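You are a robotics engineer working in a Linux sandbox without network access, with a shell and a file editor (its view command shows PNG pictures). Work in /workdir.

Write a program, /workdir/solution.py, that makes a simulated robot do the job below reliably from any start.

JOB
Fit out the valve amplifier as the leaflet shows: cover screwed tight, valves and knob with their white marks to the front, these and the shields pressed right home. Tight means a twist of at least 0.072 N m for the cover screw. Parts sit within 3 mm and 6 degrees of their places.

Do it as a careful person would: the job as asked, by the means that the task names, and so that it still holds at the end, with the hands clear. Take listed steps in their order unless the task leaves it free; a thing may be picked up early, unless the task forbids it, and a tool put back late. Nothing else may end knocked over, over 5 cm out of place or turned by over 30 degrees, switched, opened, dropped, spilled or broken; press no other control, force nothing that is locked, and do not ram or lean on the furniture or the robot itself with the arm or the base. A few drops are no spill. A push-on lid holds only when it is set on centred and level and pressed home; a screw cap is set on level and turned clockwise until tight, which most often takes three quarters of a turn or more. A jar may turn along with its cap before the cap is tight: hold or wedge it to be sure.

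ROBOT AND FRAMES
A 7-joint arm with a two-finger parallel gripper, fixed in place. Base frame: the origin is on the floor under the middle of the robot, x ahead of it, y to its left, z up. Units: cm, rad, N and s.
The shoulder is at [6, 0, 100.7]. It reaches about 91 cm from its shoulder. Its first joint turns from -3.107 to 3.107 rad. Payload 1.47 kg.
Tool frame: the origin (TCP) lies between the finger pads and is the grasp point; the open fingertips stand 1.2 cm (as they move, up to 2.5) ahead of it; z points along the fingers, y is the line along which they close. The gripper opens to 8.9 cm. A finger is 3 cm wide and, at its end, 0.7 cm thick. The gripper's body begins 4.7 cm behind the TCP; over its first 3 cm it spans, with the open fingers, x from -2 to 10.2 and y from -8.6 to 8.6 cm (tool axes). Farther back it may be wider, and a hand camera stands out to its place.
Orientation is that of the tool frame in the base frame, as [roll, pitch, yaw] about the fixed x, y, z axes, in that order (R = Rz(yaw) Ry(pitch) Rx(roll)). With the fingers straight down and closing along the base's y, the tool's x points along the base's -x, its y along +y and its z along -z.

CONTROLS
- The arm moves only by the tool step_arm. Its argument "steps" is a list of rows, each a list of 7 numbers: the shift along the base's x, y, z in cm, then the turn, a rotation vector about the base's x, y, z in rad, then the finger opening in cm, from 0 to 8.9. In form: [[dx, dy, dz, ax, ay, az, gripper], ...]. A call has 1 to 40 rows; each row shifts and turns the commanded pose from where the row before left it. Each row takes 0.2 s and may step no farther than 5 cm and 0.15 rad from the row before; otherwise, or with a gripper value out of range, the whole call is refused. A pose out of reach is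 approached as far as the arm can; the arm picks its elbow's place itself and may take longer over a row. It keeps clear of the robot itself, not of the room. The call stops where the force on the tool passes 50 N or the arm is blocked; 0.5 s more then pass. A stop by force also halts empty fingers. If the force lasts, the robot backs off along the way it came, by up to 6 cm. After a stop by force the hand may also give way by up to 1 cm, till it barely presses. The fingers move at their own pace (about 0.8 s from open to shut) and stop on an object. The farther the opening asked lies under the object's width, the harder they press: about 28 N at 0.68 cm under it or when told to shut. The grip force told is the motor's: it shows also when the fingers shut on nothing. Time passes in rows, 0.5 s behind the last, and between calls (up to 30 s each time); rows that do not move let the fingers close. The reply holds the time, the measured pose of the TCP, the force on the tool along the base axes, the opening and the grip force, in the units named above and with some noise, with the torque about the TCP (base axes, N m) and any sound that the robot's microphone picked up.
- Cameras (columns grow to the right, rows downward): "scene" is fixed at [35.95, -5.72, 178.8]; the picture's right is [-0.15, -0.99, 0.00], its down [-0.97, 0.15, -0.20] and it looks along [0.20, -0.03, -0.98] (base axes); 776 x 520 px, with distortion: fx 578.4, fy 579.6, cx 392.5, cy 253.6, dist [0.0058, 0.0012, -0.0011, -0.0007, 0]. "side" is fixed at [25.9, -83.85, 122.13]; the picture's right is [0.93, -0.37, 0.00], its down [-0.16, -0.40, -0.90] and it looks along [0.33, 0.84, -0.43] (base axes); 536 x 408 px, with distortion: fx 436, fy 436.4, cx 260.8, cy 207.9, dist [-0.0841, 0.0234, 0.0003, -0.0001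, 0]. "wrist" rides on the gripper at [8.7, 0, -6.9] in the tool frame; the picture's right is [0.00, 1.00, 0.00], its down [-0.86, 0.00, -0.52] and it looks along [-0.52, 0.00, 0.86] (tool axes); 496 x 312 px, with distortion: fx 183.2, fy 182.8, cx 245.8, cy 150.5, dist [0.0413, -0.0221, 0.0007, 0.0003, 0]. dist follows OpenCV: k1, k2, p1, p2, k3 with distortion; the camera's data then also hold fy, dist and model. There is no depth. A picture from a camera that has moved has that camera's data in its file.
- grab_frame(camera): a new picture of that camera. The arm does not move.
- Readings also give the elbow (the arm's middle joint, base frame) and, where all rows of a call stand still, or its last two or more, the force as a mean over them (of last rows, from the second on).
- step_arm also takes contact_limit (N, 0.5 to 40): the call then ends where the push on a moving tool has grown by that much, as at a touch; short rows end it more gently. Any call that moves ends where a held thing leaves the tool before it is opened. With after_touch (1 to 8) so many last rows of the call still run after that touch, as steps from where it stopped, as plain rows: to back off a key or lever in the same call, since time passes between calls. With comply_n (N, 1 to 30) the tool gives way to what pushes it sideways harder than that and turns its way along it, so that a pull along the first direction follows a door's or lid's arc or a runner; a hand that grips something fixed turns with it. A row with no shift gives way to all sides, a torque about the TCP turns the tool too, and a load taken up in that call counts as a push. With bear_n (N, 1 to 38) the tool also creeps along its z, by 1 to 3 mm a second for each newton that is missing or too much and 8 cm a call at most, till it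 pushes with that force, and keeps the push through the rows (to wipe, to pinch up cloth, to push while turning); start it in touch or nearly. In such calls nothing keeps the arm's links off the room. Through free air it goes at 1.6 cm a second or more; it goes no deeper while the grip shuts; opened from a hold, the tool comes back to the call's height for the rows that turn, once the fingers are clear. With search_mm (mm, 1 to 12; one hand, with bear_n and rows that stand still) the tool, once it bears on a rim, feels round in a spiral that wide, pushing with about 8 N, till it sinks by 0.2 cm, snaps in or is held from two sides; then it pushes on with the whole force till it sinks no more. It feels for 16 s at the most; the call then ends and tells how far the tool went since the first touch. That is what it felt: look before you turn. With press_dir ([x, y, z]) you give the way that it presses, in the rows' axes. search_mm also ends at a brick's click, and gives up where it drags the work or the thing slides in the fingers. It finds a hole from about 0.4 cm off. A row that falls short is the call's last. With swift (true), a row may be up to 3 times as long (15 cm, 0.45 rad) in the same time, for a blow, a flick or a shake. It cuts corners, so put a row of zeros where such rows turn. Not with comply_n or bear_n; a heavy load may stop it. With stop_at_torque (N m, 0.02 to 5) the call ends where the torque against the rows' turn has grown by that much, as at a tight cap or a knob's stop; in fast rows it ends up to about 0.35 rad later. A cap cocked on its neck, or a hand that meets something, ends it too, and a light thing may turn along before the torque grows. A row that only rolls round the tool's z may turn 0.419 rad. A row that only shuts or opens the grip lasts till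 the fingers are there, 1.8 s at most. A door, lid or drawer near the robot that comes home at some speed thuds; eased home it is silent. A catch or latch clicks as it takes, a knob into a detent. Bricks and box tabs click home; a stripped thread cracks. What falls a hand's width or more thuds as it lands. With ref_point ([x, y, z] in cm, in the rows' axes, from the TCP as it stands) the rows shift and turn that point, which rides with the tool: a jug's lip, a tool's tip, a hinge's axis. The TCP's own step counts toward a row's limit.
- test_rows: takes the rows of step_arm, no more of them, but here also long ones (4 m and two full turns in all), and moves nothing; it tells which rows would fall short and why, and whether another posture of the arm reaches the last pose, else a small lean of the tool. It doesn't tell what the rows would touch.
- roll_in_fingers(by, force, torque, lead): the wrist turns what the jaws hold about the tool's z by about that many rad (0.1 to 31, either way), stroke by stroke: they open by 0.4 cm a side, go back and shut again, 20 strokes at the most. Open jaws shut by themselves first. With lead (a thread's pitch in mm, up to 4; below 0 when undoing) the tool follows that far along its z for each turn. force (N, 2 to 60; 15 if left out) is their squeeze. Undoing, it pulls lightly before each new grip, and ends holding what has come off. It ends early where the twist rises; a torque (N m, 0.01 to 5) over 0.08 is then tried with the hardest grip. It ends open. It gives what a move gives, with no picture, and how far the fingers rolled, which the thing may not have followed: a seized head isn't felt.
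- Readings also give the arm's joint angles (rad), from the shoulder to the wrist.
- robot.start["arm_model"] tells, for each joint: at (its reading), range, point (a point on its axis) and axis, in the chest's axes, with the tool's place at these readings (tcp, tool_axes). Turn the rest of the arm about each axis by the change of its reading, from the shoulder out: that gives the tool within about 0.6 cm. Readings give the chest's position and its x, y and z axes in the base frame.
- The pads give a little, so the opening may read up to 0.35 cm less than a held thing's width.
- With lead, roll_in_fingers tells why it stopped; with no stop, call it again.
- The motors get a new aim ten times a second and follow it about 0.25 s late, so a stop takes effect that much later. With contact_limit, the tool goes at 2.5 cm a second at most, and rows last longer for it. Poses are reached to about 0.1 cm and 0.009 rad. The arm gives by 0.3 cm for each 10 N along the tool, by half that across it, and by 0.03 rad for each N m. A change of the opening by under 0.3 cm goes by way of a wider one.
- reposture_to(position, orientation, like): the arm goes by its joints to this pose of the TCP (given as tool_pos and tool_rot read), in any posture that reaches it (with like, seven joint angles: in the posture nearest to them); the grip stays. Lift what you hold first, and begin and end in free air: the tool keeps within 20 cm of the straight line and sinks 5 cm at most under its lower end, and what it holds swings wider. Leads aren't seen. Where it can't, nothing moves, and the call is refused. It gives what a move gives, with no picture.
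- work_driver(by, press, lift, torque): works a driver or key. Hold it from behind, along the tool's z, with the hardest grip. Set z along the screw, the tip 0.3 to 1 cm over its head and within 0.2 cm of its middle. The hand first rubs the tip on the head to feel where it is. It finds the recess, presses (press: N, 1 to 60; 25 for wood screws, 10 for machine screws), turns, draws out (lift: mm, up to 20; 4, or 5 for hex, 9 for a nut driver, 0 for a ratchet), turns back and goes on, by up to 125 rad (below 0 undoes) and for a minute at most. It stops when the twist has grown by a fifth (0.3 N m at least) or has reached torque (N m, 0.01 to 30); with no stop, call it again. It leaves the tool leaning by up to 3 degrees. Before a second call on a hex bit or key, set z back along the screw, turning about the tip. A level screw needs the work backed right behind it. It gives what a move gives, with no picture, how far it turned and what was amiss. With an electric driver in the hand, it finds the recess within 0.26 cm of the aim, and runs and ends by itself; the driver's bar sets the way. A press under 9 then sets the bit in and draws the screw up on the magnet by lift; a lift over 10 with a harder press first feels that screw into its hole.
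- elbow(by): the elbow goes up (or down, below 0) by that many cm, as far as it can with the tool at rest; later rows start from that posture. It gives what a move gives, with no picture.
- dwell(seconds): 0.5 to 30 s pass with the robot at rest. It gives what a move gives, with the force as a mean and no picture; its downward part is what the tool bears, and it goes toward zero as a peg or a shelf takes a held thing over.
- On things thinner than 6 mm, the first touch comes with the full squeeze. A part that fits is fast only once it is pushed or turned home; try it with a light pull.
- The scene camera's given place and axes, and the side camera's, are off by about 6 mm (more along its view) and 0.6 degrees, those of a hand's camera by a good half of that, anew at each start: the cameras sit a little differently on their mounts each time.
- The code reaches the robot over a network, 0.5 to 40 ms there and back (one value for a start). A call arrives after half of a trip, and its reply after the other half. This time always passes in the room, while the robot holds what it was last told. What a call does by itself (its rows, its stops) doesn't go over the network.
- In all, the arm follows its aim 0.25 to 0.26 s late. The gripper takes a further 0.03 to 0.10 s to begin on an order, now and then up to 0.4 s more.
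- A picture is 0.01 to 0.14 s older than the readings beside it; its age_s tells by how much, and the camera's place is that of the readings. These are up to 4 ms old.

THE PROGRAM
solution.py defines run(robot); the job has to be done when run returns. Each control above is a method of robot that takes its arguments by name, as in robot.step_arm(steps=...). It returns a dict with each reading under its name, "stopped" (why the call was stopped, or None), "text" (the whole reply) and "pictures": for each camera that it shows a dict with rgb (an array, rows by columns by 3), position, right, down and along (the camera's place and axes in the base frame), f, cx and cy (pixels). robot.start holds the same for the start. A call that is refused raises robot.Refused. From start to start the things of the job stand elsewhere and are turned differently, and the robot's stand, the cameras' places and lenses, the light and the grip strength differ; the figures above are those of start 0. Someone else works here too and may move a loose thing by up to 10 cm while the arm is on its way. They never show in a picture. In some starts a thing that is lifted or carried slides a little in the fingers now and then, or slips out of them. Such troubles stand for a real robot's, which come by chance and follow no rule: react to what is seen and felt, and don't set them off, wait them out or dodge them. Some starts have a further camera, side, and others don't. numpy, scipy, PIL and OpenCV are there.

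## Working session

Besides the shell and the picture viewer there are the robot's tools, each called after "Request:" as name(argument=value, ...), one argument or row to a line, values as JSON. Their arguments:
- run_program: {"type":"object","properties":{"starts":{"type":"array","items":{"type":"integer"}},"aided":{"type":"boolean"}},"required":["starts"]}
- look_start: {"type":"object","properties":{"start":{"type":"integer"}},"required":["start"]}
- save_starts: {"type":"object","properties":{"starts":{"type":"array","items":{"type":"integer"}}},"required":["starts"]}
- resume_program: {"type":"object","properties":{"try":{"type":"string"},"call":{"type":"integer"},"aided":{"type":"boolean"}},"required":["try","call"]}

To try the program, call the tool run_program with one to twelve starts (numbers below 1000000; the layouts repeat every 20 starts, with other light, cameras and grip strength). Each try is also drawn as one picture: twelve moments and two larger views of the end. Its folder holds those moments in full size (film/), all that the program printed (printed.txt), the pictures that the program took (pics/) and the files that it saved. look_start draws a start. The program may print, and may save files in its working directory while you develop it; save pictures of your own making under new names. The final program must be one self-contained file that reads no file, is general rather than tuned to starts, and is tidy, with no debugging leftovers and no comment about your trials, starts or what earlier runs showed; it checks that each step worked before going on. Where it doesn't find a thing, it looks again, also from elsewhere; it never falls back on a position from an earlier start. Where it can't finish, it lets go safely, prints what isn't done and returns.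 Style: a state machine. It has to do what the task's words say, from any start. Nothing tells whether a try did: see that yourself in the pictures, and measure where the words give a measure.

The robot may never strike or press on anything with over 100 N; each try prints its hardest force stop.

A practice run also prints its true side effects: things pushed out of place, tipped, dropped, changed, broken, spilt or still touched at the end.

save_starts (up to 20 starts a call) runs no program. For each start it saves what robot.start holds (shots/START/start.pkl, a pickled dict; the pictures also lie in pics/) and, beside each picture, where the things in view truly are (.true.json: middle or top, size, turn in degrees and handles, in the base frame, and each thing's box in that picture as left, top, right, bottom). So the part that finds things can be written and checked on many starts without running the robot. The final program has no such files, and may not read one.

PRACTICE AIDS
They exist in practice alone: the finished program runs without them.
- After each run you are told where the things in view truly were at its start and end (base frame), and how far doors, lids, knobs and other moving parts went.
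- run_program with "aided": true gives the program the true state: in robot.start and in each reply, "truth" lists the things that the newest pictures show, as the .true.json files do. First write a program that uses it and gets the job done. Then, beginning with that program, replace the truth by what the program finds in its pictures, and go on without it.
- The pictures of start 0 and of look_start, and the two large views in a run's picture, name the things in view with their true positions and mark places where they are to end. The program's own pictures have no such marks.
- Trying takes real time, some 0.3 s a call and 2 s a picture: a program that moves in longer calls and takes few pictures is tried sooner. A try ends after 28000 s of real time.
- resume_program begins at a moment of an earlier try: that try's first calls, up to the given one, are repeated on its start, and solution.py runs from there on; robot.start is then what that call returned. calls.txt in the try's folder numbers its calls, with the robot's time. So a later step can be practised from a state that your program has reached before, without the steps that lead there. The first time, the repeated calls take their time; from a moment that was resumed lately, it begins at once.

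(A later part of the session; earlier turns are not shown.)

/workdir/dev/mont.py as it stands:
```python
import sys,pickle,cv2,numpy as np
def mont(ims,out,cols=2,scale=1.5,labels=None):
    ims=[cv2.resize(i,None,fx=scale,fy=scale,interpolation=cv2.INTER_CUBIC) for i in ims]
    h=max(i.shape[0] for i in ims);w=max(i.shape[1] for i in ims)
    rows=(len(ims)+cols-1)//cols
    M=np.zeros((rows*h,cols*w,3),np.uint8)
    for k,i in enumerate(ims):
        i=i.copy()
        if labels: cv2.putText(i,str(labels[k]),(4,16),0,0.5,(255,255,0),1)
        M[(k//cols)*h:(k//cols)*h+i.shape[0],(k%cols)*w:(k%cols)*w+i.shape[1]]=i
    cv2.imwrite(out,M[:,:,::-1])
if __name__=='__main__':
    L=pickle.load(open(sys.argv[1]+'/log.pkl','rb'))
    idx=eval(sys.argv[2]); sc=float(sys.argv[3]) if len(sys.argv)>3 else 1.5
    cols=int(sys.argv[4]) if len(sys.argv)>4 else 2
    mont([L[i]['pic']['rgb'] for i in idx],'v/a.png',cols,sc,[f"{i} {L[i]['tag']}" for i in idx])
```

Request:
run_program(
  starts=[0],
  aided=true,
)

```text
start 0: the program crashed; ended at 320 s after 210 calls; force stops 0; side effects: none; picture: runs/017_start0/film.png
truly, at the start (base frame, cm): amplifier chassis middle [53.8, -8.0, 78.5], turned -90.0 degrees; transformer cover middle [52.6, -36.4, 75.6], turned -88.0 degrees; cover screw middle [62.6, -36.9, 75.6], turned 164.0 degrees; cover screw middle [61.6, -40.3, 75.6], turned 164.0 degrees; volume knob middle [52.9, -27.6, 73.9], turned -50.0 degrees; rectifier valve middle [65.8, 16.9, 79.5], turned -141.0 degrees; driver valve middle [53.3, 23.3, 78.6], turned 159.0 degrees; driver valve middle [57.8, 16.3, 78.6], turned -126.0 degrees; power valve middle [61.3, 23.8, 80.4], turned 144.0 degrees; power valve middle [69.3, 24.3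, 80.4], turned -161.0 degrees; valve shield middle [44.2, -31.2, 77.1], turned 180.0 degrees; valve shield middle [45.7, -41.5, 77.1], turned 179.0 degrees; cross screwdriver middle [45.0, 36.0, 74.5], turned -90.0 degrees; electric cross screwdriver middle [62.7, 38.5, 88.9], turned -90.0 degrees; woofer screw middle [52.3, 33.1, 75.6], turned 180.0 degrees; woofer screw middle [52.3, 36.7, 75.6], turned 180.0 degrees
truly, at the end (base frame, cm): amplifier chassis middle [53.8, -8.0, 78.5], turned -90.0 degrees; transformer cover middle [52.6, -36.4, 75.6], turned -88.0 degrees; cover screw middle [62.6, -36.9, 75.6], turned 164.0 degrees; cover screw middle [61.6, -40.3, 75.6], turned 164.0 degrees; volume knob middle [47.2, -8.0, 79.9], turned -89.0 degrees; rectifier valve middle [53.6, -8.1, 82.8], turned 180.0 degrees; driver valve middle [47.8, -1.3, 81.8], turned 180.0 degrees; driver valve middle [47.8, -14.8, 81.8], turned 180.0 degrees; power valve middle [53.5, -19.8, 83.7], turned 180.0 degrees; power valve middle [69.3, 24.3, 80.4], turned -161.0 degrees; valve shield middle [47.8, -14.8, 82.9], turned 180.0 degrees; valve shield middle [47.8, -1.2, 82.9], turned 179.0 degrees; electric cross screwdriver middle [72.3, -36.3, 88.9], turned -113.0 degrees; way bar (green end pushed in: it drives in; red: o middle [71.9, -36.1, 83.8], slid to 0.5 (shut -0.5, open 0.5); electric cross screwdriver shaft middle [72.4, -36.3, 78.5], turned to -0.0 degrees (shut 0.0, open 360.0); cover screw block middle [62.1, -38.6, 74.2], turned -106.0 degrees
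truly, parts that move: way bar (green end pushed in: it drives in; red: o slides from -5 (shut) to 5 (open) mm: 5 at the start, 5 to 5 on the way, 5 at the end; electric cross screwdriver shaft turns from 0 (shut) to 360 (open) degrees: -0 at the start, -0 to -0 on the way, -0 at the end
R=[-0.     0.012  0.003] F=[-0.6, 0.0, 0.0] M=[-0.03, -0.03, 0.03] gap=4.54 gf=21.9 J3=-0.07 ['mean force: [-0.38, -0.66, 6.99]', 'the tool went since the first touch: [0.15, -0.03, -0.93]', 'heard: snap', 'stopped in row 8: it sank and bears again, or is held from two sides; the commanded pose is now the measured one']
   bottom [ 53.419 -19.751  77.331]
       truth [53.5, -19.8, 83.7] 180.0 1
bear t=308.7 p=[ 53.61 -19.81  86.55] dp=[ 0.368 -0.087 -1.916] dR=[-0.     0.011  0.003] F=[-9.4, 3.6, 25.2] M=[0.07, 0.36, 0.07] gap=4.54 gf=21.9 J3=-0.07 ['mean force: [-9.16, 3.73, 21.49]']
   bottom [ 53.508 -19.814  77.301]
relax t=310.8 p=[ 53.56 -19.8   86.55] dp=[ 0.318 -0.077 -1.916] dR=[-0.001  0.007  0.004] F=[2.5, -0.6, -0.8] M=[-0.04, -0.24, 0.11] gap=4.54 gf=21.5 J3=-0.072 ['mean force: [0.99, -0.26, 2.36]']
   bottom [ 53.494 -19.812  77.3  ]
pull t=312.7 p=[ 53.58 -19.78  86.56] dp=[ 0.338 -0.057 -1.906] dR=[-0.003  0.01   0.005] F=[1.5, -1.7, -3.6] M=[-0.12, -0.19, 0.04] gap=4.54 gf=21.9 J3=-0.073 ['mean force: [1.73, -1.81, -3.83]']
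   bottom [ 53.492 -19.806  77.31 ]
again t=314.8 p=[ 53.61 -19.78  86.55] dp=[ 0.368 -0.057 -1.916] dR=[-0.002  0.012  0.005] F=[-5.4, -0.1, 14.8] M=[0.04, 0.27, 0.07] gap=4.54 gf=21.7 J3=-0.073 ['mean force: [-4.73, 0.37, 12.66]']
   bottom [ 53.495 -19.8    77.301]
       truth [53.5, -19.8, 83.7] 180.0 1
===== power valve (-0.15, 0.1, -4)
Traceback (most recent call last):
  File "solution.py", line 173, in run
    job('power valve', (69.3, 24.3), -161, -90, 83.3, 74.1, 6.0, 4.6, (-0.4, 11.8), 78.8, 103, (-0.15, 0.1, -4))
    ~~~^^^^^^^^^^^^^^^^^^^^^^^^^^^^^^^^^^^^^^^^^^^^^^^^^^^^^^^^^^^^^^^^^^^^^^^^^^^^^^^^^^^^^^^^^^^^^^^^^^^^^^^^^
  File "solution.py", line 153, in job
    a.fingers(opening); a.rep([*at, lift], R); a.to(P + [0, 0, 6], R); a.shot('pre ' + name); a.to(P, R, n=2, lin=2); a.fingers(w - 0.7); full('grip')
                        ~~~~~^^^^^^^^^^^^^^^^
  File "solution.py", line 116, in rep
    s.take(s.r.reposture_to(position=p.tolist(), orientation=Rot.from_matrix(R).as_euler('xyz').tolist(), like=q.tolist()))
                                                                                                               ^^^^^^^^
AttributeError: 'NoneType' object has no attribute 'tolist'
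```

```bash
cd /workdir; cut -c1-520 runs/017_start0/printed.txt | sed -e 's/dp=\[[^]]*\] //' -e 's/dR=\[[^]]*\] //' -e 's/the commanded pose[^"]*//' -e 's/J3=[^ ]* //' -e 's/the force on the tool changed by as much as was asked/touch/'
```

```text
===== volume knob (0, 0, 0)
grip t=11.5 p=[ 52.81 -27.54  75.85] F=[0.6, 0.0, -0.7] M=[0.0, 0.01, 0.01] gap=2.8 gf=27.2 ['mean force: [-0.15, 0.11, 0.34]']
up t=15.2 p=[ 52.9  -27.76  97.21] F=[0.0, 0.6, 0.4] M=[-0.01, 0.02, 0.01] gap=2.8 gf=27.3 ['mean force: [-0.11, 0.08, -0.17]']
       truth [52.9, -27.7, 95.3] -50.0 0
over t=21.8 p=[47.1  -7.96 83.57] F=[-0.3, -0.7, -0.6] M=[-0.01, 0.0, 0.0] gap=2.8 gf=26.7 []
       truth [47.1, -7.9, 81.6] -90.0 0
touch t=23.7 p=[47.19 -7.99 82.96] F=[0.9, -0.5, -0.1] M=[0.01, -0.03, -0.01] gap=2.8 gf=27.1 ["stopped in row 7: touch; "]
   bottom [47.188 -7.978 80.11 ]
search t=26.7 p=[47.2  -8.02 81.89] F=[-1.3, 0.8, 1.0] M=[-0.01, 0.0, -0.02] gap=2.8 gf=27.0 ['mean force: [-3.78, 0.64, 5.9]', 'the tool went since the first touch: [-0.03, 0.01, -0.09]', 'heard: snap', 'stopped in row 8: it sank and bears again, or is held from two sides; 
   bottom [47.177 -8.015 79.04 ]
       truth [47.2, -8.0, 79.9] -90.0 0
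bear t=28.9 p=[47.32 -7.96 81.37] F=[-9.3, 3.7, 23.4] M=[0.04, 0.24, -0.05] gap=2.77 gf=27.0 ['mean force: [-9.4, 2.92, 20.47]']
   bottom [47.305 -7.951 78.52 ]
relax t=31.0 p=[47.31 -7.96 81.37] F=[1.3, 2.6, 1.2] M=[0.02, -0.05, -0.04] gap=2.77 gf=27.4 ['mean force: [0.84, 2.3, 2.56]']
   bottom [47.295 -7.951 78.52 ]
pull t=32.9 p=[47.3  -7.96 81.37] F=[4.3, 1.8, -2.0] M=[0.02, -0.11, -0.04] gap=2.77 gf=27.2 ['mean force: [3.53, 1.72, -2.46]']
   bottom [47.298 -7.948 78.52 ]
again t=35.0 p=[47.3  -7.96 81.37] F=[-5.4, 3.5, 14.5] M=[-0.01, -0.01, -0.05] gap=2.77 gf=27.0 ['mean force: [-4.39, 3.35, 14.04]']
   bottom [47.301 -7.953 78.52 ]
       truth [47.2, -8.0, 79.9] -89.0 0
===== rectifier valve (0.15, 0.1, 4)
grip t=49.2 p=[65.85 16.97 82.29] F=[-0.5, -0.6, 0.6] M=[0.02, 0.0, -0.03] gap=3.57 gf=21.4 ['mean force: [0.19, 0.09, 0.01]']
up t=52.8 p=[ 65.55  16.85 100.97] F=[0.5, -0.1, -0.3] M=[0.0, -0.02, 0.01] gap=3.57 gf=21.5 ['mean force: [0.08, 0.08, -0.23]']
       truth [65.5, 16.7, 98.3] -141.0 0
over t=59.3 p=[53.7  -7.9  87.43] F=[-0.2, 0.1, 0.0] M=[0.03, 0.0, 0.02] gap=3.57 gf=21.0 []
       truth [53.6, -8.0, 84.7] -176.0 0
touch t=60.8 p=[53.73 -7.92 86.84] F=[0.0, -0.6, 0.2] M=[0.0, 0.05, 0.03] gap=3.57 gf=21.2 ["stopped in row 5: touch; "]
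   bottom [53.711 -7.949 78.65 ]
search t=74.3 p=[53.73 -8.1  85.45] F=[0.7, 0.3, 0.1] M=[-0.07, -0.08, -0.07] gap=3.57 gf=21.6 ['mean force: [-0.91, 1.43, 7.54]', 'the tool went since the first touch: [-0.01, -0.15, -1.36]', 'heard: snap', 'stopped in row 8: it sank and bears again, or is held from two sides; 
   bottom [53.651 -8.046 77.261]
       truth [53.6, -8.1, 82.8] -180.0 1
bear t=76.4 p=[53.82 -8.04 85.44] F=[-10.6, 4.2, 25.5] M=[0.21, 0.4, -0.07] gap=3.57 gf=21.7 ['mean force: [-9.55, 3.12, 22.1]']
   bottom [53.749 -7.953 77.251]
relax t=78.5 p=[53.8  -8.04 85.45] F=[0.2, 2.4, -0.2] M=[0.08, -0.11, -0.04] gap=3.57 gf=21.7 ['mean force: [-0.93, 2.47, 3.13]']
   bottom [53.733 -7.96  77.261]
pull t=80.4 p=[53.78 -8.08 85.45] F=[1.9, 1.7, -3.3] M=[0.13, -0.13, -0.06] gap=3.57 gf=20.9 ['mean force: [1.53, 1.95, -4.27]']
   bottom [53.743 -7.953 77.261]
again t=82.6 p=[53.79 -8.08 85.45] F=[-5.5, 3.5, 14.5] M=[0.22, 0.29, -0.03] gap=3.57 gf=21.2 ['mean force: [-4.8, 3.62, 12.75]']
   bottom [53.739 -7.962 77.261]
       truth [53.7, -8.1, 82.8] -180.0 1
===== driver valve (0, 0, 0)
grip t=96.2 p=[57.78 16.29 81.07] F=[0.4, -0.3, 0.0] M=[0.05, -0.02, 0.02] gap=2.82 gf=16.2 ['mean force: [0.07, -0.01, 0.11]']
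up t=99.7 p=[ 57.85  16.17 100.84] F=[-0.7, -0.1, 0.6] M=[0.02, 0.0, -0.01] gap=2.82 gf=16.7 ['mean force: [0.24, 0.36, -0.33]']
       truth [57.8, 16.2, 98.4] -126.0 0
over t=105.9 p=[ 47.72 -14.78  87.7 ] F=[0.1, 0.1, 0.1] M=[0.02, 0.02, -0.02] gap=2.82 gf=16.4 []
       truth [47.8, -14.8, 85.2] 180.0 0
touch t=109.9 p=[ 47.75 -14.81  85.41] F=[0.4, -0.2, 0.7] M=[-0.02, -0.02, -0.01] gap=2.82 gf=15.8 ["stopped in row 18: touch; "]
   bottom [ 47.765 -14.83   78.44 ]
search t=112.8 p=[ 47.87 -14.83  84.28] F=[-1.0, -0.4, 1.2] M=[0.02, -0.04, 0.03] gap=2.82 gf=15.8 ['mean force: [-1.6, -0.32, 7.66]', 'the tool went since the first touch: [0.1, -0.05, -0.95]', 'heard: snap', 'stopped in row 8: it sank and bears again, or is held from two sides; 
   bottom [ 47.77  -14.811  77.311]
       truth [47.9, -14.8, 81.8] 180.0 1
bear t=114.9 p=[ 47.99 -14.81  83.85] F=[-10.3, 5.2, 25.5] M=[0.22, 0.33, 0.02] gap=2.82 gf=16.3 ['mean force: [-8.79, 3.55, 21.15]']
   bottom [ 47.883 -14.771  76.881]
relax t=117.0 p=[ 47.97 -14.8   83.85] F=[0.9, 2.7, -0.3] M=[0.1, -0.05, 0.05] gap=2.82 gf=15.7 ['mean force: [-0.42, 2.3, 2.55]']
   bottom [ 47.875 -14.752  76.881]
pull t=119.0 p=[ 47.9  -14.83  83.87] F=[3.6, 1.5, -6.8] M=[0.04, -0.22, -0.02] gap=2.82 gf=15.2 ['mean force: [4.11, 1.63, -5.12]']
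   bottom [ 47.856 -14.77   76.9  ]
again t=121.1 p=[ 47.93 -14.85  83.86] F=[-6.1, 5.1, 15.4] M=[0.16, 0.11, 0.02] gap=2.82 gf=15.6 ['mean force: [-4.18, 4.12, 13.55]']
   bottom [ 47.868 -14.778  76.891]
       truth [47.8, -14.9, 81.8] 180.0 0
===== driver valve (0.1, -0.15, -6)
grip t=138.2 p=[53.3  23.31 81.05] F=[-0.7, -0.6, 0.1] M=[-0.03, 0.01, -0.02] gap=2.81 gf=16.7 ['mean force: [-0.08, 0.02, 0.13]']
up t=141.8 p=[ 53.25  23.11 101.  ] F=[-0.8, 0.4, -0.7] M=[-0.02, -0.01, 0.01] gap=2.81 gf=16.6 ['mean force: [-0.26, -0.05, 0.06]']
       truth [53.2, 23.1, 98.6] 158.0 0
over t=151.4 p=[47.93 -1.37 87.66] F=[-0.2, 0.5, 0.2] M=[0.01, -0.01, 0.02] gap=2.81 gf=16.4 []
       truth [47.9, -1.4, 85.2] 174.0 0
touch t=154.7 p=[48.03 -1.25 85.75] F=[-0.7, 0.4, 1.0] M=[-0.01, -0.01, -0.01] gap=2.81 gf=16.3 ["stopped in row 14: touch; "]
   bottom [48.016 -1.255 78.8  ]
search t=171.9 p=[47.82 -1.37 84.68] F=[0.2, 1.6, 5.8] M=[0.12, 0.02, 0.22] gap=2.81 gf=16.2 ['mean force: [0.22, 0.34, 7.6]', 'the tool went since the first touch: [-0.26, -0.09, -1.07]']
   bottom [47.703 -1.338 77.731]
       truth [47.7, -1.4, 82.3] 180.0 2
bear t=174.0 p=[47.91 -1.23 83.84] F=[-8.3, 6.2, 25.9] M=[0.26, 0.28, 0.02] gap=2.81 gf=15.4 ['mean force: [-5.24, 5.17, 20.51]', 'heard: snap']
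   bottom [47.847 -1.202 76.89 ]
relax t=176.1 p=[47.86 -1.26 83.89] F=[2.6, 6.1, 2.4] M=[0.23, -0.13, -0.02] gap=2.81 gf=15.9 ['mean force: [3.25, 5.71, 2.65]']
   bottom [47.805 -1.244 76.94 ]
pull t=178.0 p=[47.83 -1.26 83.9 ] F=[4.9, 2.9, -2.5] M=[0.14, -0.18, -0.05] gap=2.81 gf=16.0 ['mean force: [5.07, 4.36, -2.7]']
   bottom [47.783 -1.255 76.95 ]
again t=180.2 p=[47.86 -1.26 83.89] F=[-2.5, 5.0, 15.7] M=[0.14, 0.2, -0.04] gap=2.81 gf=15.9 ['mean force: [-1.96, 4.22, 13.97]']
   bottom [47.788 -1.256 76.94 ]
       truth [47.8, -1.3, 81.8] 180.0 1
===== valve shield (0, 0, 0)
grip t=197.4 p=[ 44.17 -31.19  80.01] F=[0.2, -0.3, -0.2] M=[0.02, 0.04, 0.02] gap=4.19 gf=27.4 ['mean force: [-0.02, 0.22, -0.12]']
up t=201.1 p=[ 43.97 -31.17 100.93] F=[0.0, 0.4, -0.6] M=[-0.01, -0.01, -0.02] gap=4.19 gf=27.8 ['mean force: [0.04, 0.1, -0.23]']
       truth [44.0, -31.1, 98.0] 180.0 0
over t=206.8 p=[ 47.79 -14.77  93.98] F=[-0.4, -0.3, -0.3] M=[0.01, -0.01, 0.0] gap=4.19 gf=27.6 []
       truth [47.8, -14.8, 91.0] 180.0 0
touch t=215.3 p=[ 47.75 -14.62  88.1 ] F=[-1.3, 0.0, 0.0] M=[0.01, -0.03, 0.01] gap=4.19 gf=27.6 []
   bottom [ 47.739 -14.62   81.09 ]
search t=218.3 p=[ 47.81 -14.85  85.84] F=[1.0, -1.2, 0.0] M=[-0.02, -0.02, -0.02] gap=4.19 gf=26.6 ['mean force: [-0.58, -1.3, 2.41]', 'the tool went since the first touch: [0.02, -0.14, -0.07]', 'heard: snap', 'stopped in row 8: it sank and bears again, or is held from two sides; 
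   bottom [ 47.799 -14.864  78.83 ]
       truth [47.8, -14.8, 82.9] 180.0 0
bear t=220.4 p=[ 47.8  -14.95  84.3 ] F=[-8.1, 0.4, 17.2] M=[0.05, 0.19, 0.0] gap=4.19 gf=27.9 ['mean force: [-7.52, 1.16, 16.32]']
   bottom [ 47.789 -14.978  77.29 ]
relax t=222.6 p=[ 47.79 -14.94  84.3 ] F=[-0.3, -2.4, -0.5] M=[-0.1, -0.07, 0.01] gap=4.19 gf=27.0 ['mean force: [-0.32, -2.25, 2.19]']
   bottom [ 47.786 -14.968  77.29 ]
pull t=224.5 p=[ 47.79 -14.94  84.3 ] F=[1.6, -3.1, -1.9] M=[-0.12, -0.07, 0.01] gap=4.19 gf=27.9 ['mean force: [1.38, -3.15, -1.58]']
   bottom [ 47.786 -14.968  77.29 ]
again t=226.6 p=[ 47.8  -14.95  84.29] F=[-6.4, 0.7, 14.9] M=[0.08, 0.18, -0.01] gap=4.19 gf=27.5 ['mean force: [-6.54, 1.42, 14.03]']
   bottom [ 47.789 -14.964  77.28 ]
       truth [47.8, -14.8, 82.9] 180.0 0
===== valve shield (0.15, 0.15, 0)
grip t=240.3 p=[ 45.71 -41.53  79.92] F=[-1.2, 0.1, 0.5] M=[-0.01, 0.05, 0.02] gap=4.23 gf=27.4 ['mean force: [0.0, 0.09, 0.08]']
up t=243.9 p=[ 45.92 -41.46 101.05] F=[0.4, 0.3, -0.2] M=[-0.03, 0.01, 0.0] gap=4.23 gf=27.2 ['mean force: [0.19, -0.19, -0.1]']
       truth [45.9, -41.5, 98.2] 179.0 0
over t=251.6 p=[47.94 -0.99 93.95] F=[-0.4, -1.1, 0.0] M=[0.0, -0.01, 0.01] gap=4.23 gf=27.2 []
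       truth [48.0, -1.0, 91.1] 179.0 0
touch t=260.1 p=[47.98 -1.01 87.83] F=[0.4, 0.0, -0.2] M=[-0.03, -0.02, -0.01] gap=4.23 gf=27.2 []
   bottom [47.991 -1.01  80.91 ]
search t=265.7 p=[47.82 -1.2  85.7 ] F=[0.2, -0.1, 1.5] M=[-0.04, -0.05, 0.02] gap=4.23 gf=26.5 ['mean force: [-1.57, -0.06, 6.74]', 'the tool went since the first touch: [-0.26, -0.21, -0.8]', 'heard: snap', 'stopped in row 8: it sank and bears again, or is held from two sides; 
   bottom [47.768 -1.214 78.78 ]
       truth [47.8, -1.2, 82.9] 179.0 0
bear t=267.8 p=[47.83 -1.22 84.32] F=[-8.8, -0.1, 20.1] M=[-0.01, 0.22, 0.01] gap=4.23 gf=27.3 ['mean force: [-8.56, -0.21, 16.95]']
   bottom [47.778 -1.234 77.4  ]
relax t=270.0 p=[47.82 -1.22 84.32] F=[-0.7, 0.5, 3.1] M=[0.02, 0.0, 0.05] gap=4.23 gf=27.0 ['mean force: [-0.99, -0.17, 2.31]']
   bottom [47.774 -1.234 77.4  ]
pull t=271.9 p=[47.81 -1.22 84.32] F=[1.5, 0.2, -4.8] M=[0.01, -0.08, 0.03] gap=4.23 gf=27.2 ['mean force: [1.56, 0.09, -4.92]']
   bottom [47.778 -1.227 77.4  ]
again t=274.0 p=[47.83 -1.22 84.32] F=[-10.5, 0.9, 15.2] M=[0.0, 0.25, 0.06] gap=4.23 gf=26.8 ['mean force: [-9.02, -0.02, 13.72]']
   bottom [47.784 -1.22  77.4  ]
       truth [47.8, -1.2, 82.9] 179.0 0
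===== power valve (0, 0, 0)
grip t=291.3 p=[61.37 23.74 83.35] F=[-0.5, -0.7, -0.4] M=[0.0, -0.02, 0.0] gap=4.54 gf=22.4 ['mean force: [-0.05, 0.15, -0.01]']
up t=295.5 p=[ 61.18  23.77 102.65] F=[-0.1, -1.6, -0.4] M=[0.01, -0.04, 0.0] gap=4.54 gf=21.9 ['mean force: [-0.24, -0.01, -0.72]']
       truth [61.1, 23.7, 99.7] 144.0 0
over t=301.5 p=[ 53.36 -19.75  88.42] F=[0.8, -0.2, -0.8] M=[0.0, -0.02, -0.04] gap=4.54 gf=21.9 []
       truth [53.3, -19.8, 85.5] 179.0 0
touch t=303.7 p=[ 53.33 -19.68  87.71] F=[0.9, -0.6, -1.0] M=[-0.06, -0.07, 0.08] gap=4.54 gf=21.6 ["stopped in row 8: touch; "]
   bottom [ 53.423 -19.751  78.461]
search t=306.5 p=[ 53.53 -19.75  86.58] F=[-0.6, 0.0, 0.0] M=[-0.03, -0.03, 0.03] gap=4.54 gf=21.9 ['mean force: [-0.38, -0.66, 6.99]', 'the tool went since the first touch: [0.15, -0.03, -0.93]', 'heard: snap', 'stopped in row 8: it sank and bears again, or is held from two sides; 
   bottom [ 53.419 -19.751  77.331]
       truth [53.5, -19.8, 83.7] 180.0 1
bear t=308.7 p=[ 53.61 -19.81  86.55] F=[-9.4, 3.6, 25.2] M=[0.07, 0.36, 0.07] gap=4.54 gf=21.9 ['mean force: [-9.16, 3.73, 21.49]']
   bottom [ 53.508 -19.814  77.301]
relax t=310.8 p=[ 53.56 -19.8   86.55] F=[2.5, -0.6, -0.8] M=[-0.04, -0.24, 0.11] gap=4.54 gf=21.5 ['mean force: [0.99, -0.26, 2.36]']
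   bottom [ 53.494 -19.812  77.3  ]
pull t=312.7 p=[ 53.58 -19.78  86.56] F=[1.5, -1.7, -3.6] M=[-0.12, -0.19, 0.04] gap=4.54 gf=21.9 ['mean force: [1.73, -1.81, -3.83]']
   bottom [ 53.492 -19.806  77.31 ]
again t=314.8 p=[ 53.61 -19.78  86.55] F=[-5.4, -0.1, 14.8] M=[0.04, 0.27, 0.07] gap=4.54 gf=21.7 ['mean force: [-4.73, 0.37, 12.66]']
   bottom [ 53.495 -19.8    77.301]
       truth [53.5, -19.8, 83.7] 180.0 1
===== power valve (-0.15, 0.1, -4)
Traceback (most recent call last):
  File "solution.py", line 173, in run
    job('power valve', (69.3, 24.3), -161, -90, 83.3, 74.1, 6.0, 4.6, (-0.4, 11.8), 78.8, 103, (-0.15, 0.1, -4))
    ~~~^^^^^^^^^^^^^^^^^^^^^^^^^^^^^^^^^^^^^^^^^^^^^^^^^^^^^^^^^^^^^^^^^^^^^^^^^^^^^^^^^^^^^^^^^^^^^^^^^^^^^^^^^
  File "solution.py", line 153, in job
    a.fingers(opening); a.rep([*at, lift], R); a.to(P + [0, 0, 6], R); a.shot('pre ' + name); a.to(P, R, n=2, lin=2); a.fingers(w - 0.7); full('grip')
                        ~~~~~^^^^^^^^^^^^^^^^
  File "solution.py", line 116, in rep
    s.take(s.r.reposture_to(position=p.tolist(), orientation=Rot.from_matrix(R).as_euler('xyz').tolist(), like=q.tolist()))
                                                                                                               ^^^^^^^^
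AttributeError: 'NoneType' object has no attribute 'tolist'
```

```bash
cd /workdir; python3 - <<'E'
import sys; sys.path.insert(0,'dev')
from cam import *; from mont import mont; import pickle, json
ims=[]
for i in range(20):
    st=pickle.load(open(f'shots/{i}/start.pkl','rb')); p=st['pictures']['scene']
    T=json.load(open(f'shots/{i}/pics/000_scene.true.json'))['things']
    names=[t['name'] for t in T]
    need={'amplifier chassis':1,'transformer cover':1,'cover screw':2,'volume knob':1,'rectifier valve':1,'driver valve':2,'power valve':2,'valve shield':2}
    print(i,np.round(p['position'],0),round(p['f']),p['rgb'].shape,'side' in st['pictures'],st['tool_pos'],st['chest position'],{k:v-names.count(k) for k,v in need.items() if names.count(k)<v})
    ims.append(p['rgb'])
mont(ims[:10],'v/a.png',3,0.66,list(range(10))); mont(ims[10:],'v/b.png',3,0.66,list(range(10,20)))
E
```

```text
0 [ 36.  -6. 179.] 578 (520, 776, 3) True [35.29, 31.18, 102.25] [-0.01, 0.02, 100.7] {}
1 [ 24. -28. 171.] 499 (520, 776, 3) True [36.29, 12.26, 110.82] [-0.01, -0.01, 100.69] {}
2 [ 33.  -7. 172.] 675 (520, 776, 3) True [44.17, -23.23, 109.74] [0.01, 0.0, 100.71] {}
3 [ 38.  25. 171.] 507 (520, 776, 3) True [44.21, -13.64, 109.83] [-0.0, 0.01, 100.69] {}
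4 [ 39. -14. 178.] 632 (520, 776, 3) True [41.18, -21.1, 104.28] [0.02, 0.01, 100.7] {}
5 [ 32.  -4. 174.] 699 (520, 776, 3) True [43.16, 31.45, 102.03] [-0.02, -0.01, 100.71] {}
6 [ 25. -32. 177.] 574 (520, 776, 3) True [35.01, 13.02, 110.85] [-0.01, -0.01, 100.71] {}
7 [ 44. -16. 182.] 564 (520, 776, 3) True [34.2, 35.49, 102.79] [0.01, -0.0, 100.7] {}
8 [ 40.  -3. 182.] 628 (520, 776, 3) True [46.09, -21.12, 102.92] [-0.01, 0.01, 100.7] {}
9 [ 40. -24. 176.] 503 (520, 776, 3) True [35.89, -3.66, 109.6] [-0.01, -0.0, 100.71] {'cover screw': 1}
10 [ 48.  -8. 181.] 615 (520, 776, 3) True [37.28, 12.04, 106.9] [0.01, -0.0, 100.7] {}
11 [ 36. -16. 170.] 467 (520, 776, 3) True [39.16, -1.21, 109.21] [0.0, -0.01, 100.69] {'cover screw': 2}
12 [ 26.  -4. 216.] 708 (520, 776, 3) True [42.03, -32.95, 106.26] [0.01, 0.01, 100.7] {'cover screw': 2}
13 [ 22. -21. 179.] 524 (520, 776, 3) True [32.92, -35.92, 103.29] [0.0, 0.02, 100.7] {}
14 [ 32.  17. 173.] 488 (520, 776, 3) True [41.77, 33.28, 105.48] [0.0, 0.01, 100.69] {}
15 [ 30.  -6. 180.] 654 (520, 776, 3) True [36.74, 13.51, 105.35] [-0.01, 0.0, 100.69] {}
16 [ 42.  14. 181.] 531 (520, 776, 3) True [27.84, 33.45, 100.82] [0.01, 0.0, 100.7] {}
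17 [ 38.  -6. 177.] 692 (520, 776, 3) True [36.4, 14.43, 108.49] [0.0, -0.0, 100.7] {}
18 [ 29. -36. 206.] 678 (520, 776, 3) True [41.11, 17.1, 104.17] [-0.02, -0.0, 100.68] {}
19 [ 19. -36. 207.] 700 (520, 776, 3) True [36.26, 14.8, 105.71] [0.0, 0.0, 100.69] {}
```

View /workdir/v/a.png

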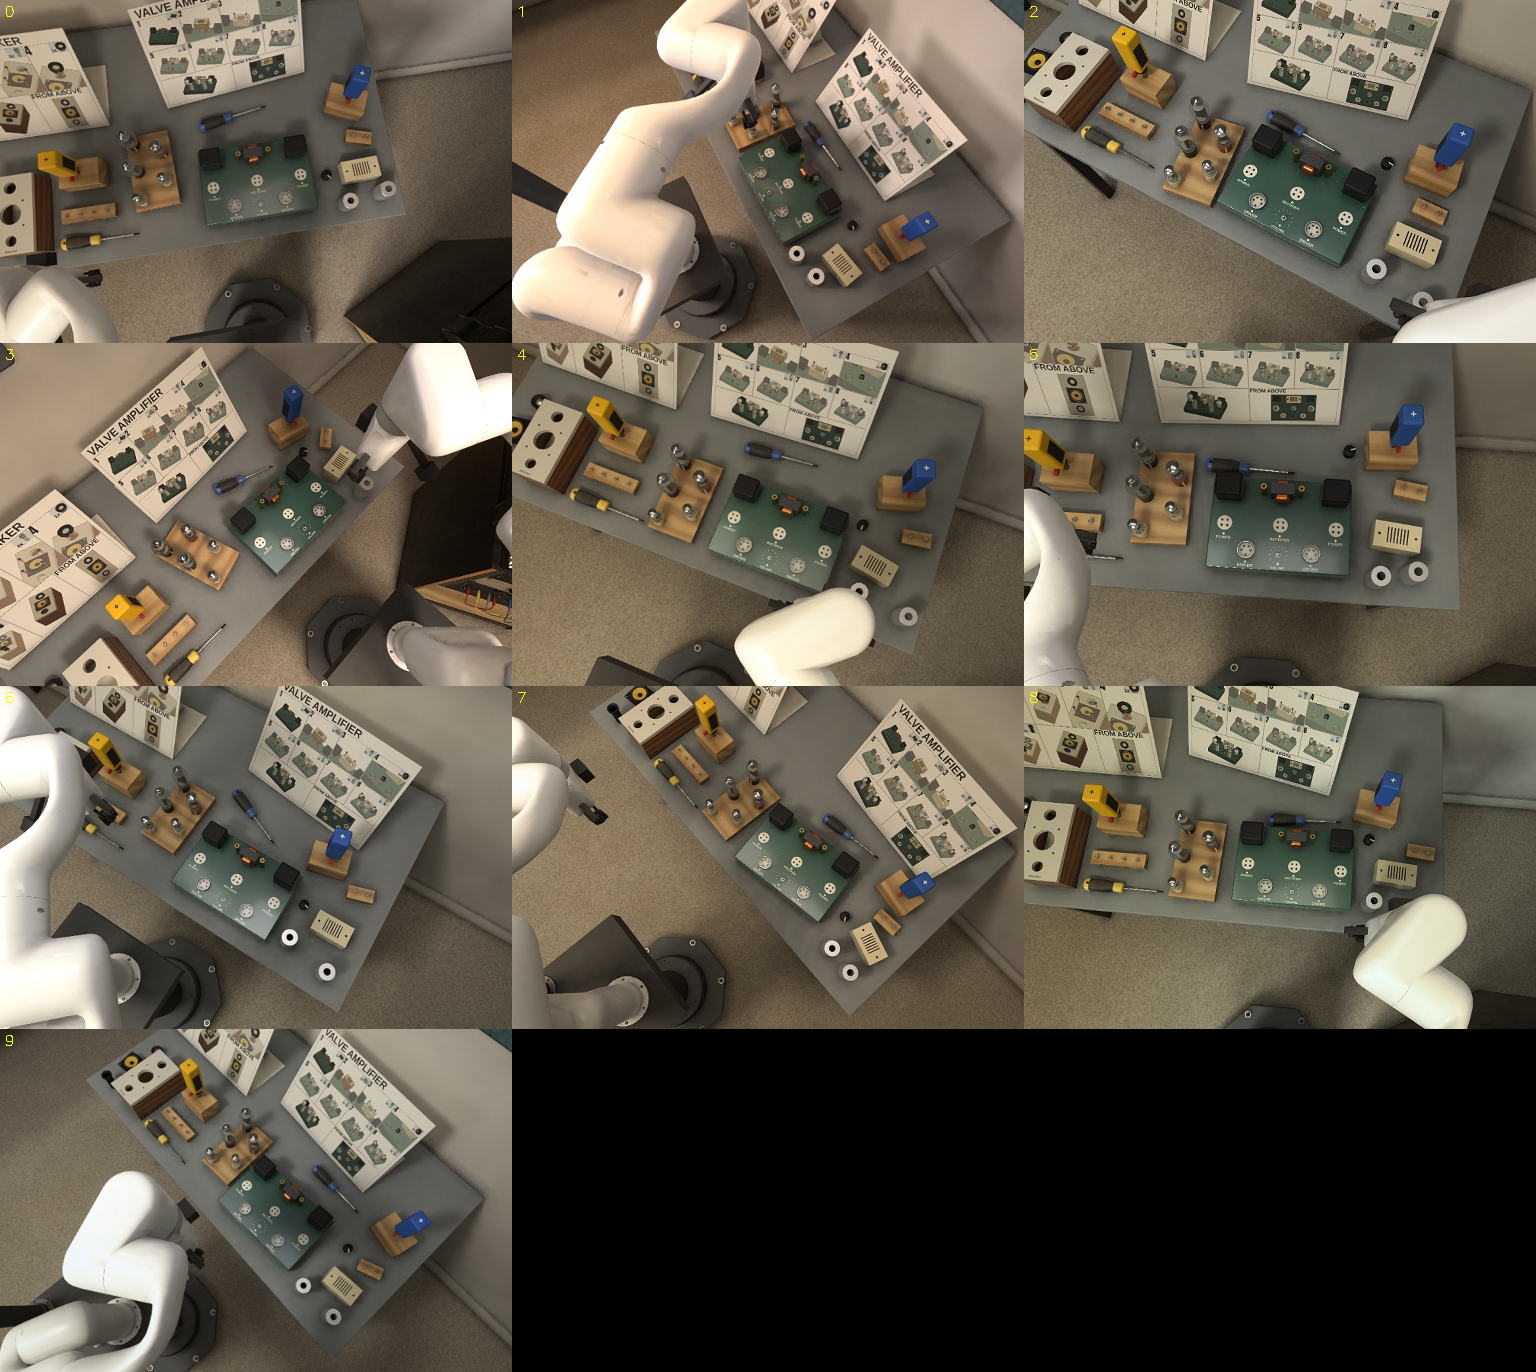

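View /workdir/v/b.png

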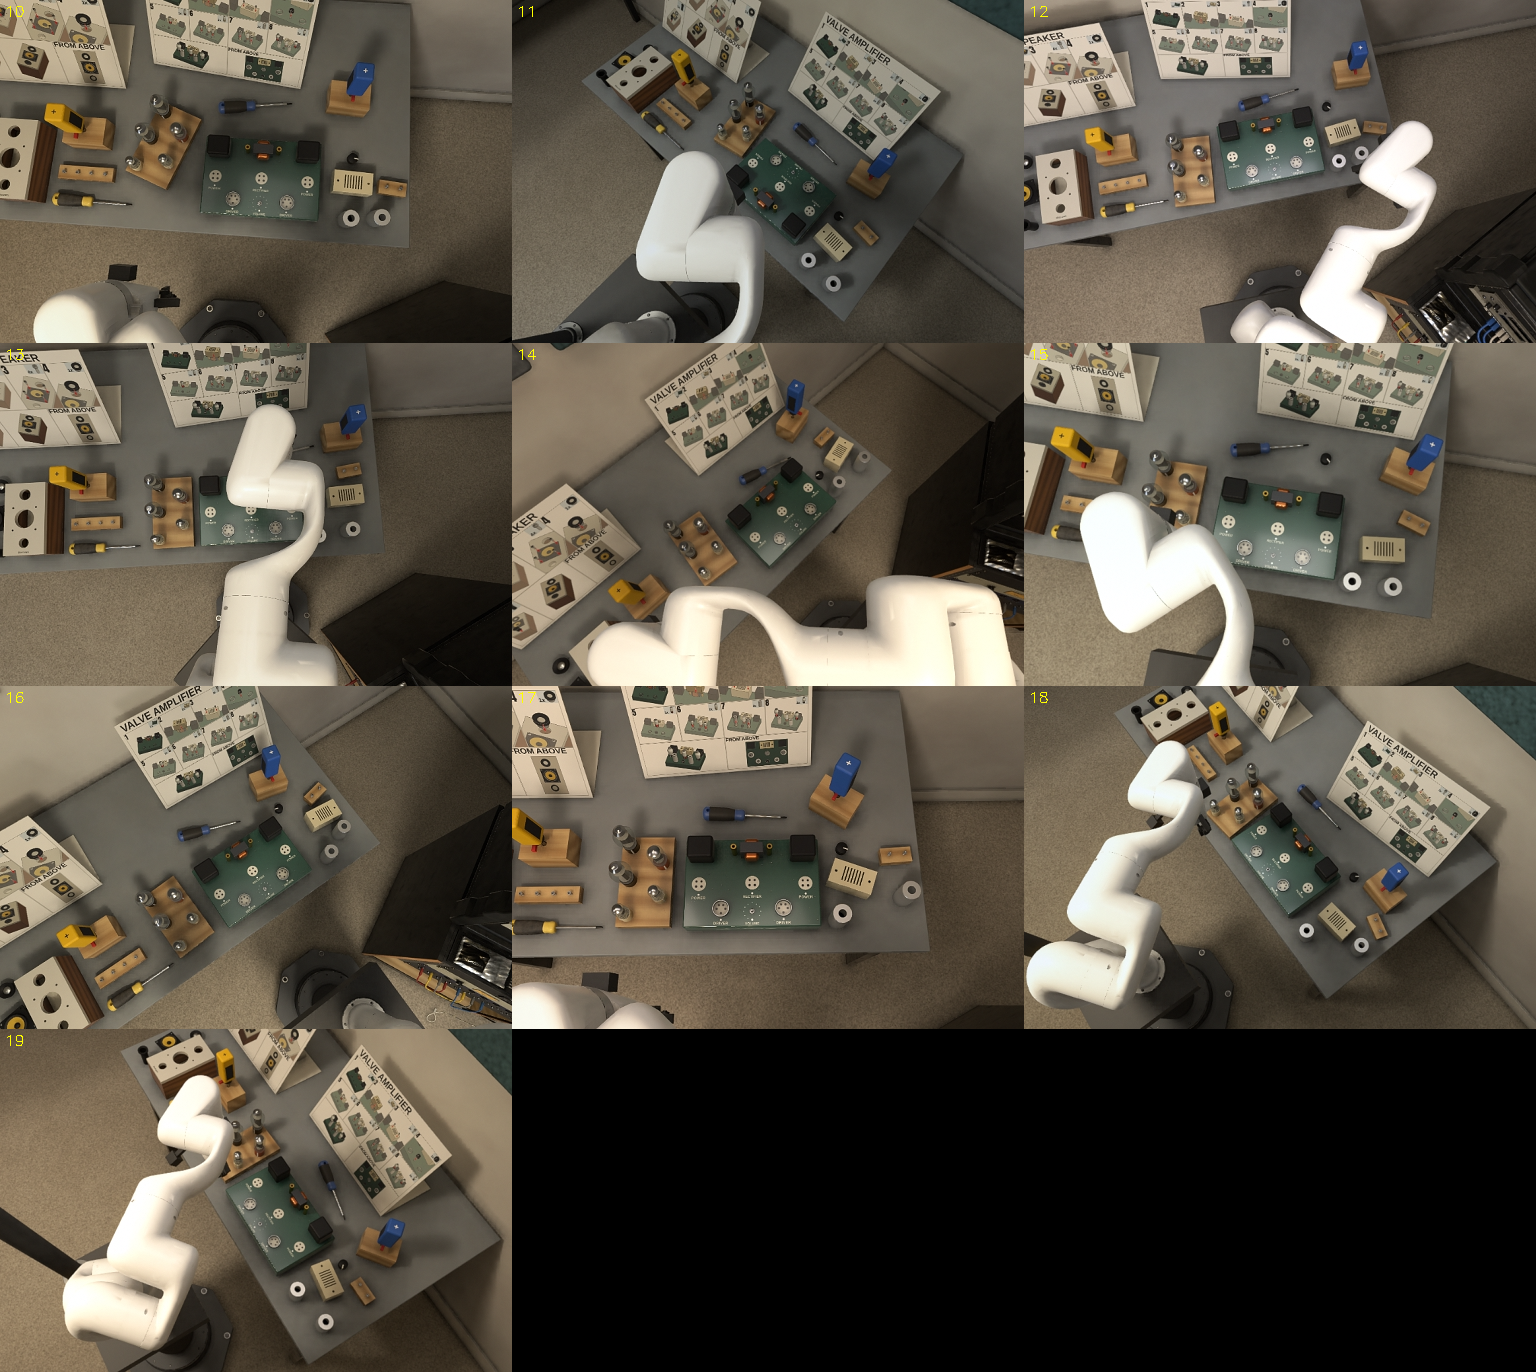

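```bash
cd /workdir; ls runs/017_start0/pics | tr '\n' ' ' | head -c 1500; python3 - <<'E'
import sys; sys.path.insert(0,'dev')
from mont import mont; import cv2,glob
F=sorted(glob.glob('runs/017_start0/pics/*wrist.png')); print(len(F))
F=F[1:] if len(F)==36 else F
I=[cv2.imread(f)[:,:,::-1][60:290,120:376] for f in F]
idx=[0,1,2,10,11,12,15,16,17,20,21,22,30,31,32]
mont([(I[i]*1.3).clip(0,255).astype('u1') for i in idx],'v/a.png',3,2,idx)
E
```

```text
000_scene.json 000_scene.png 000_side.json 000_side.png 000_wrist.json 000_wrist.png 005_wrist.json 005_wrist.png 014_wrist.json 014_wrist.png 023_wrist.json 023_wrist.png 027_wrist.json 027_wrist.png 037_wrist.json 037_wrist.png 042_wrist.json 042_wrist.png 052_wrist.json 052_wrist.png 061_wrist.json 061_wrist.png 065_wrist.json 065_wrist.png 075_wrist.json 075_wrist.png 080_wrist.json 080_wrist.png 089_wrist.json 089_wrist.png 098_wrist.json 098_wrist.png 102_wrist.json 102_wrist.png 112_wrist.json 112_wrist.png 117_wrist.json 117_wrist.png 126_wrist.json 126_wrist.png 132_wrist.json 132_wrist.png 136_wrist.json 136_wrist.png 145_wrist.json 145_wrist.png 150_wrist.json 150_wrist.png 158_wrist.json 158_wrist.png 165_wrist.json 165_wrist.png 169_wrist.json 169_wrist.png 178_wrist.json 178_wrist.png 182_wrist.json 182_wrist.png 191_wrist.json 191_wrist.png 199_wrist.json 199_wrist.png 203_wrist.json 203_wrist.png 212_wrist.json 212_wrist.png 216_wrist.json 216_wrist.png 225_wrist.json 225_wrist.png 230_wrist.json 230_wrist.png 234_wrist.json 234_wrist.png 242_wrist.json 242_wrist.png 36
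```

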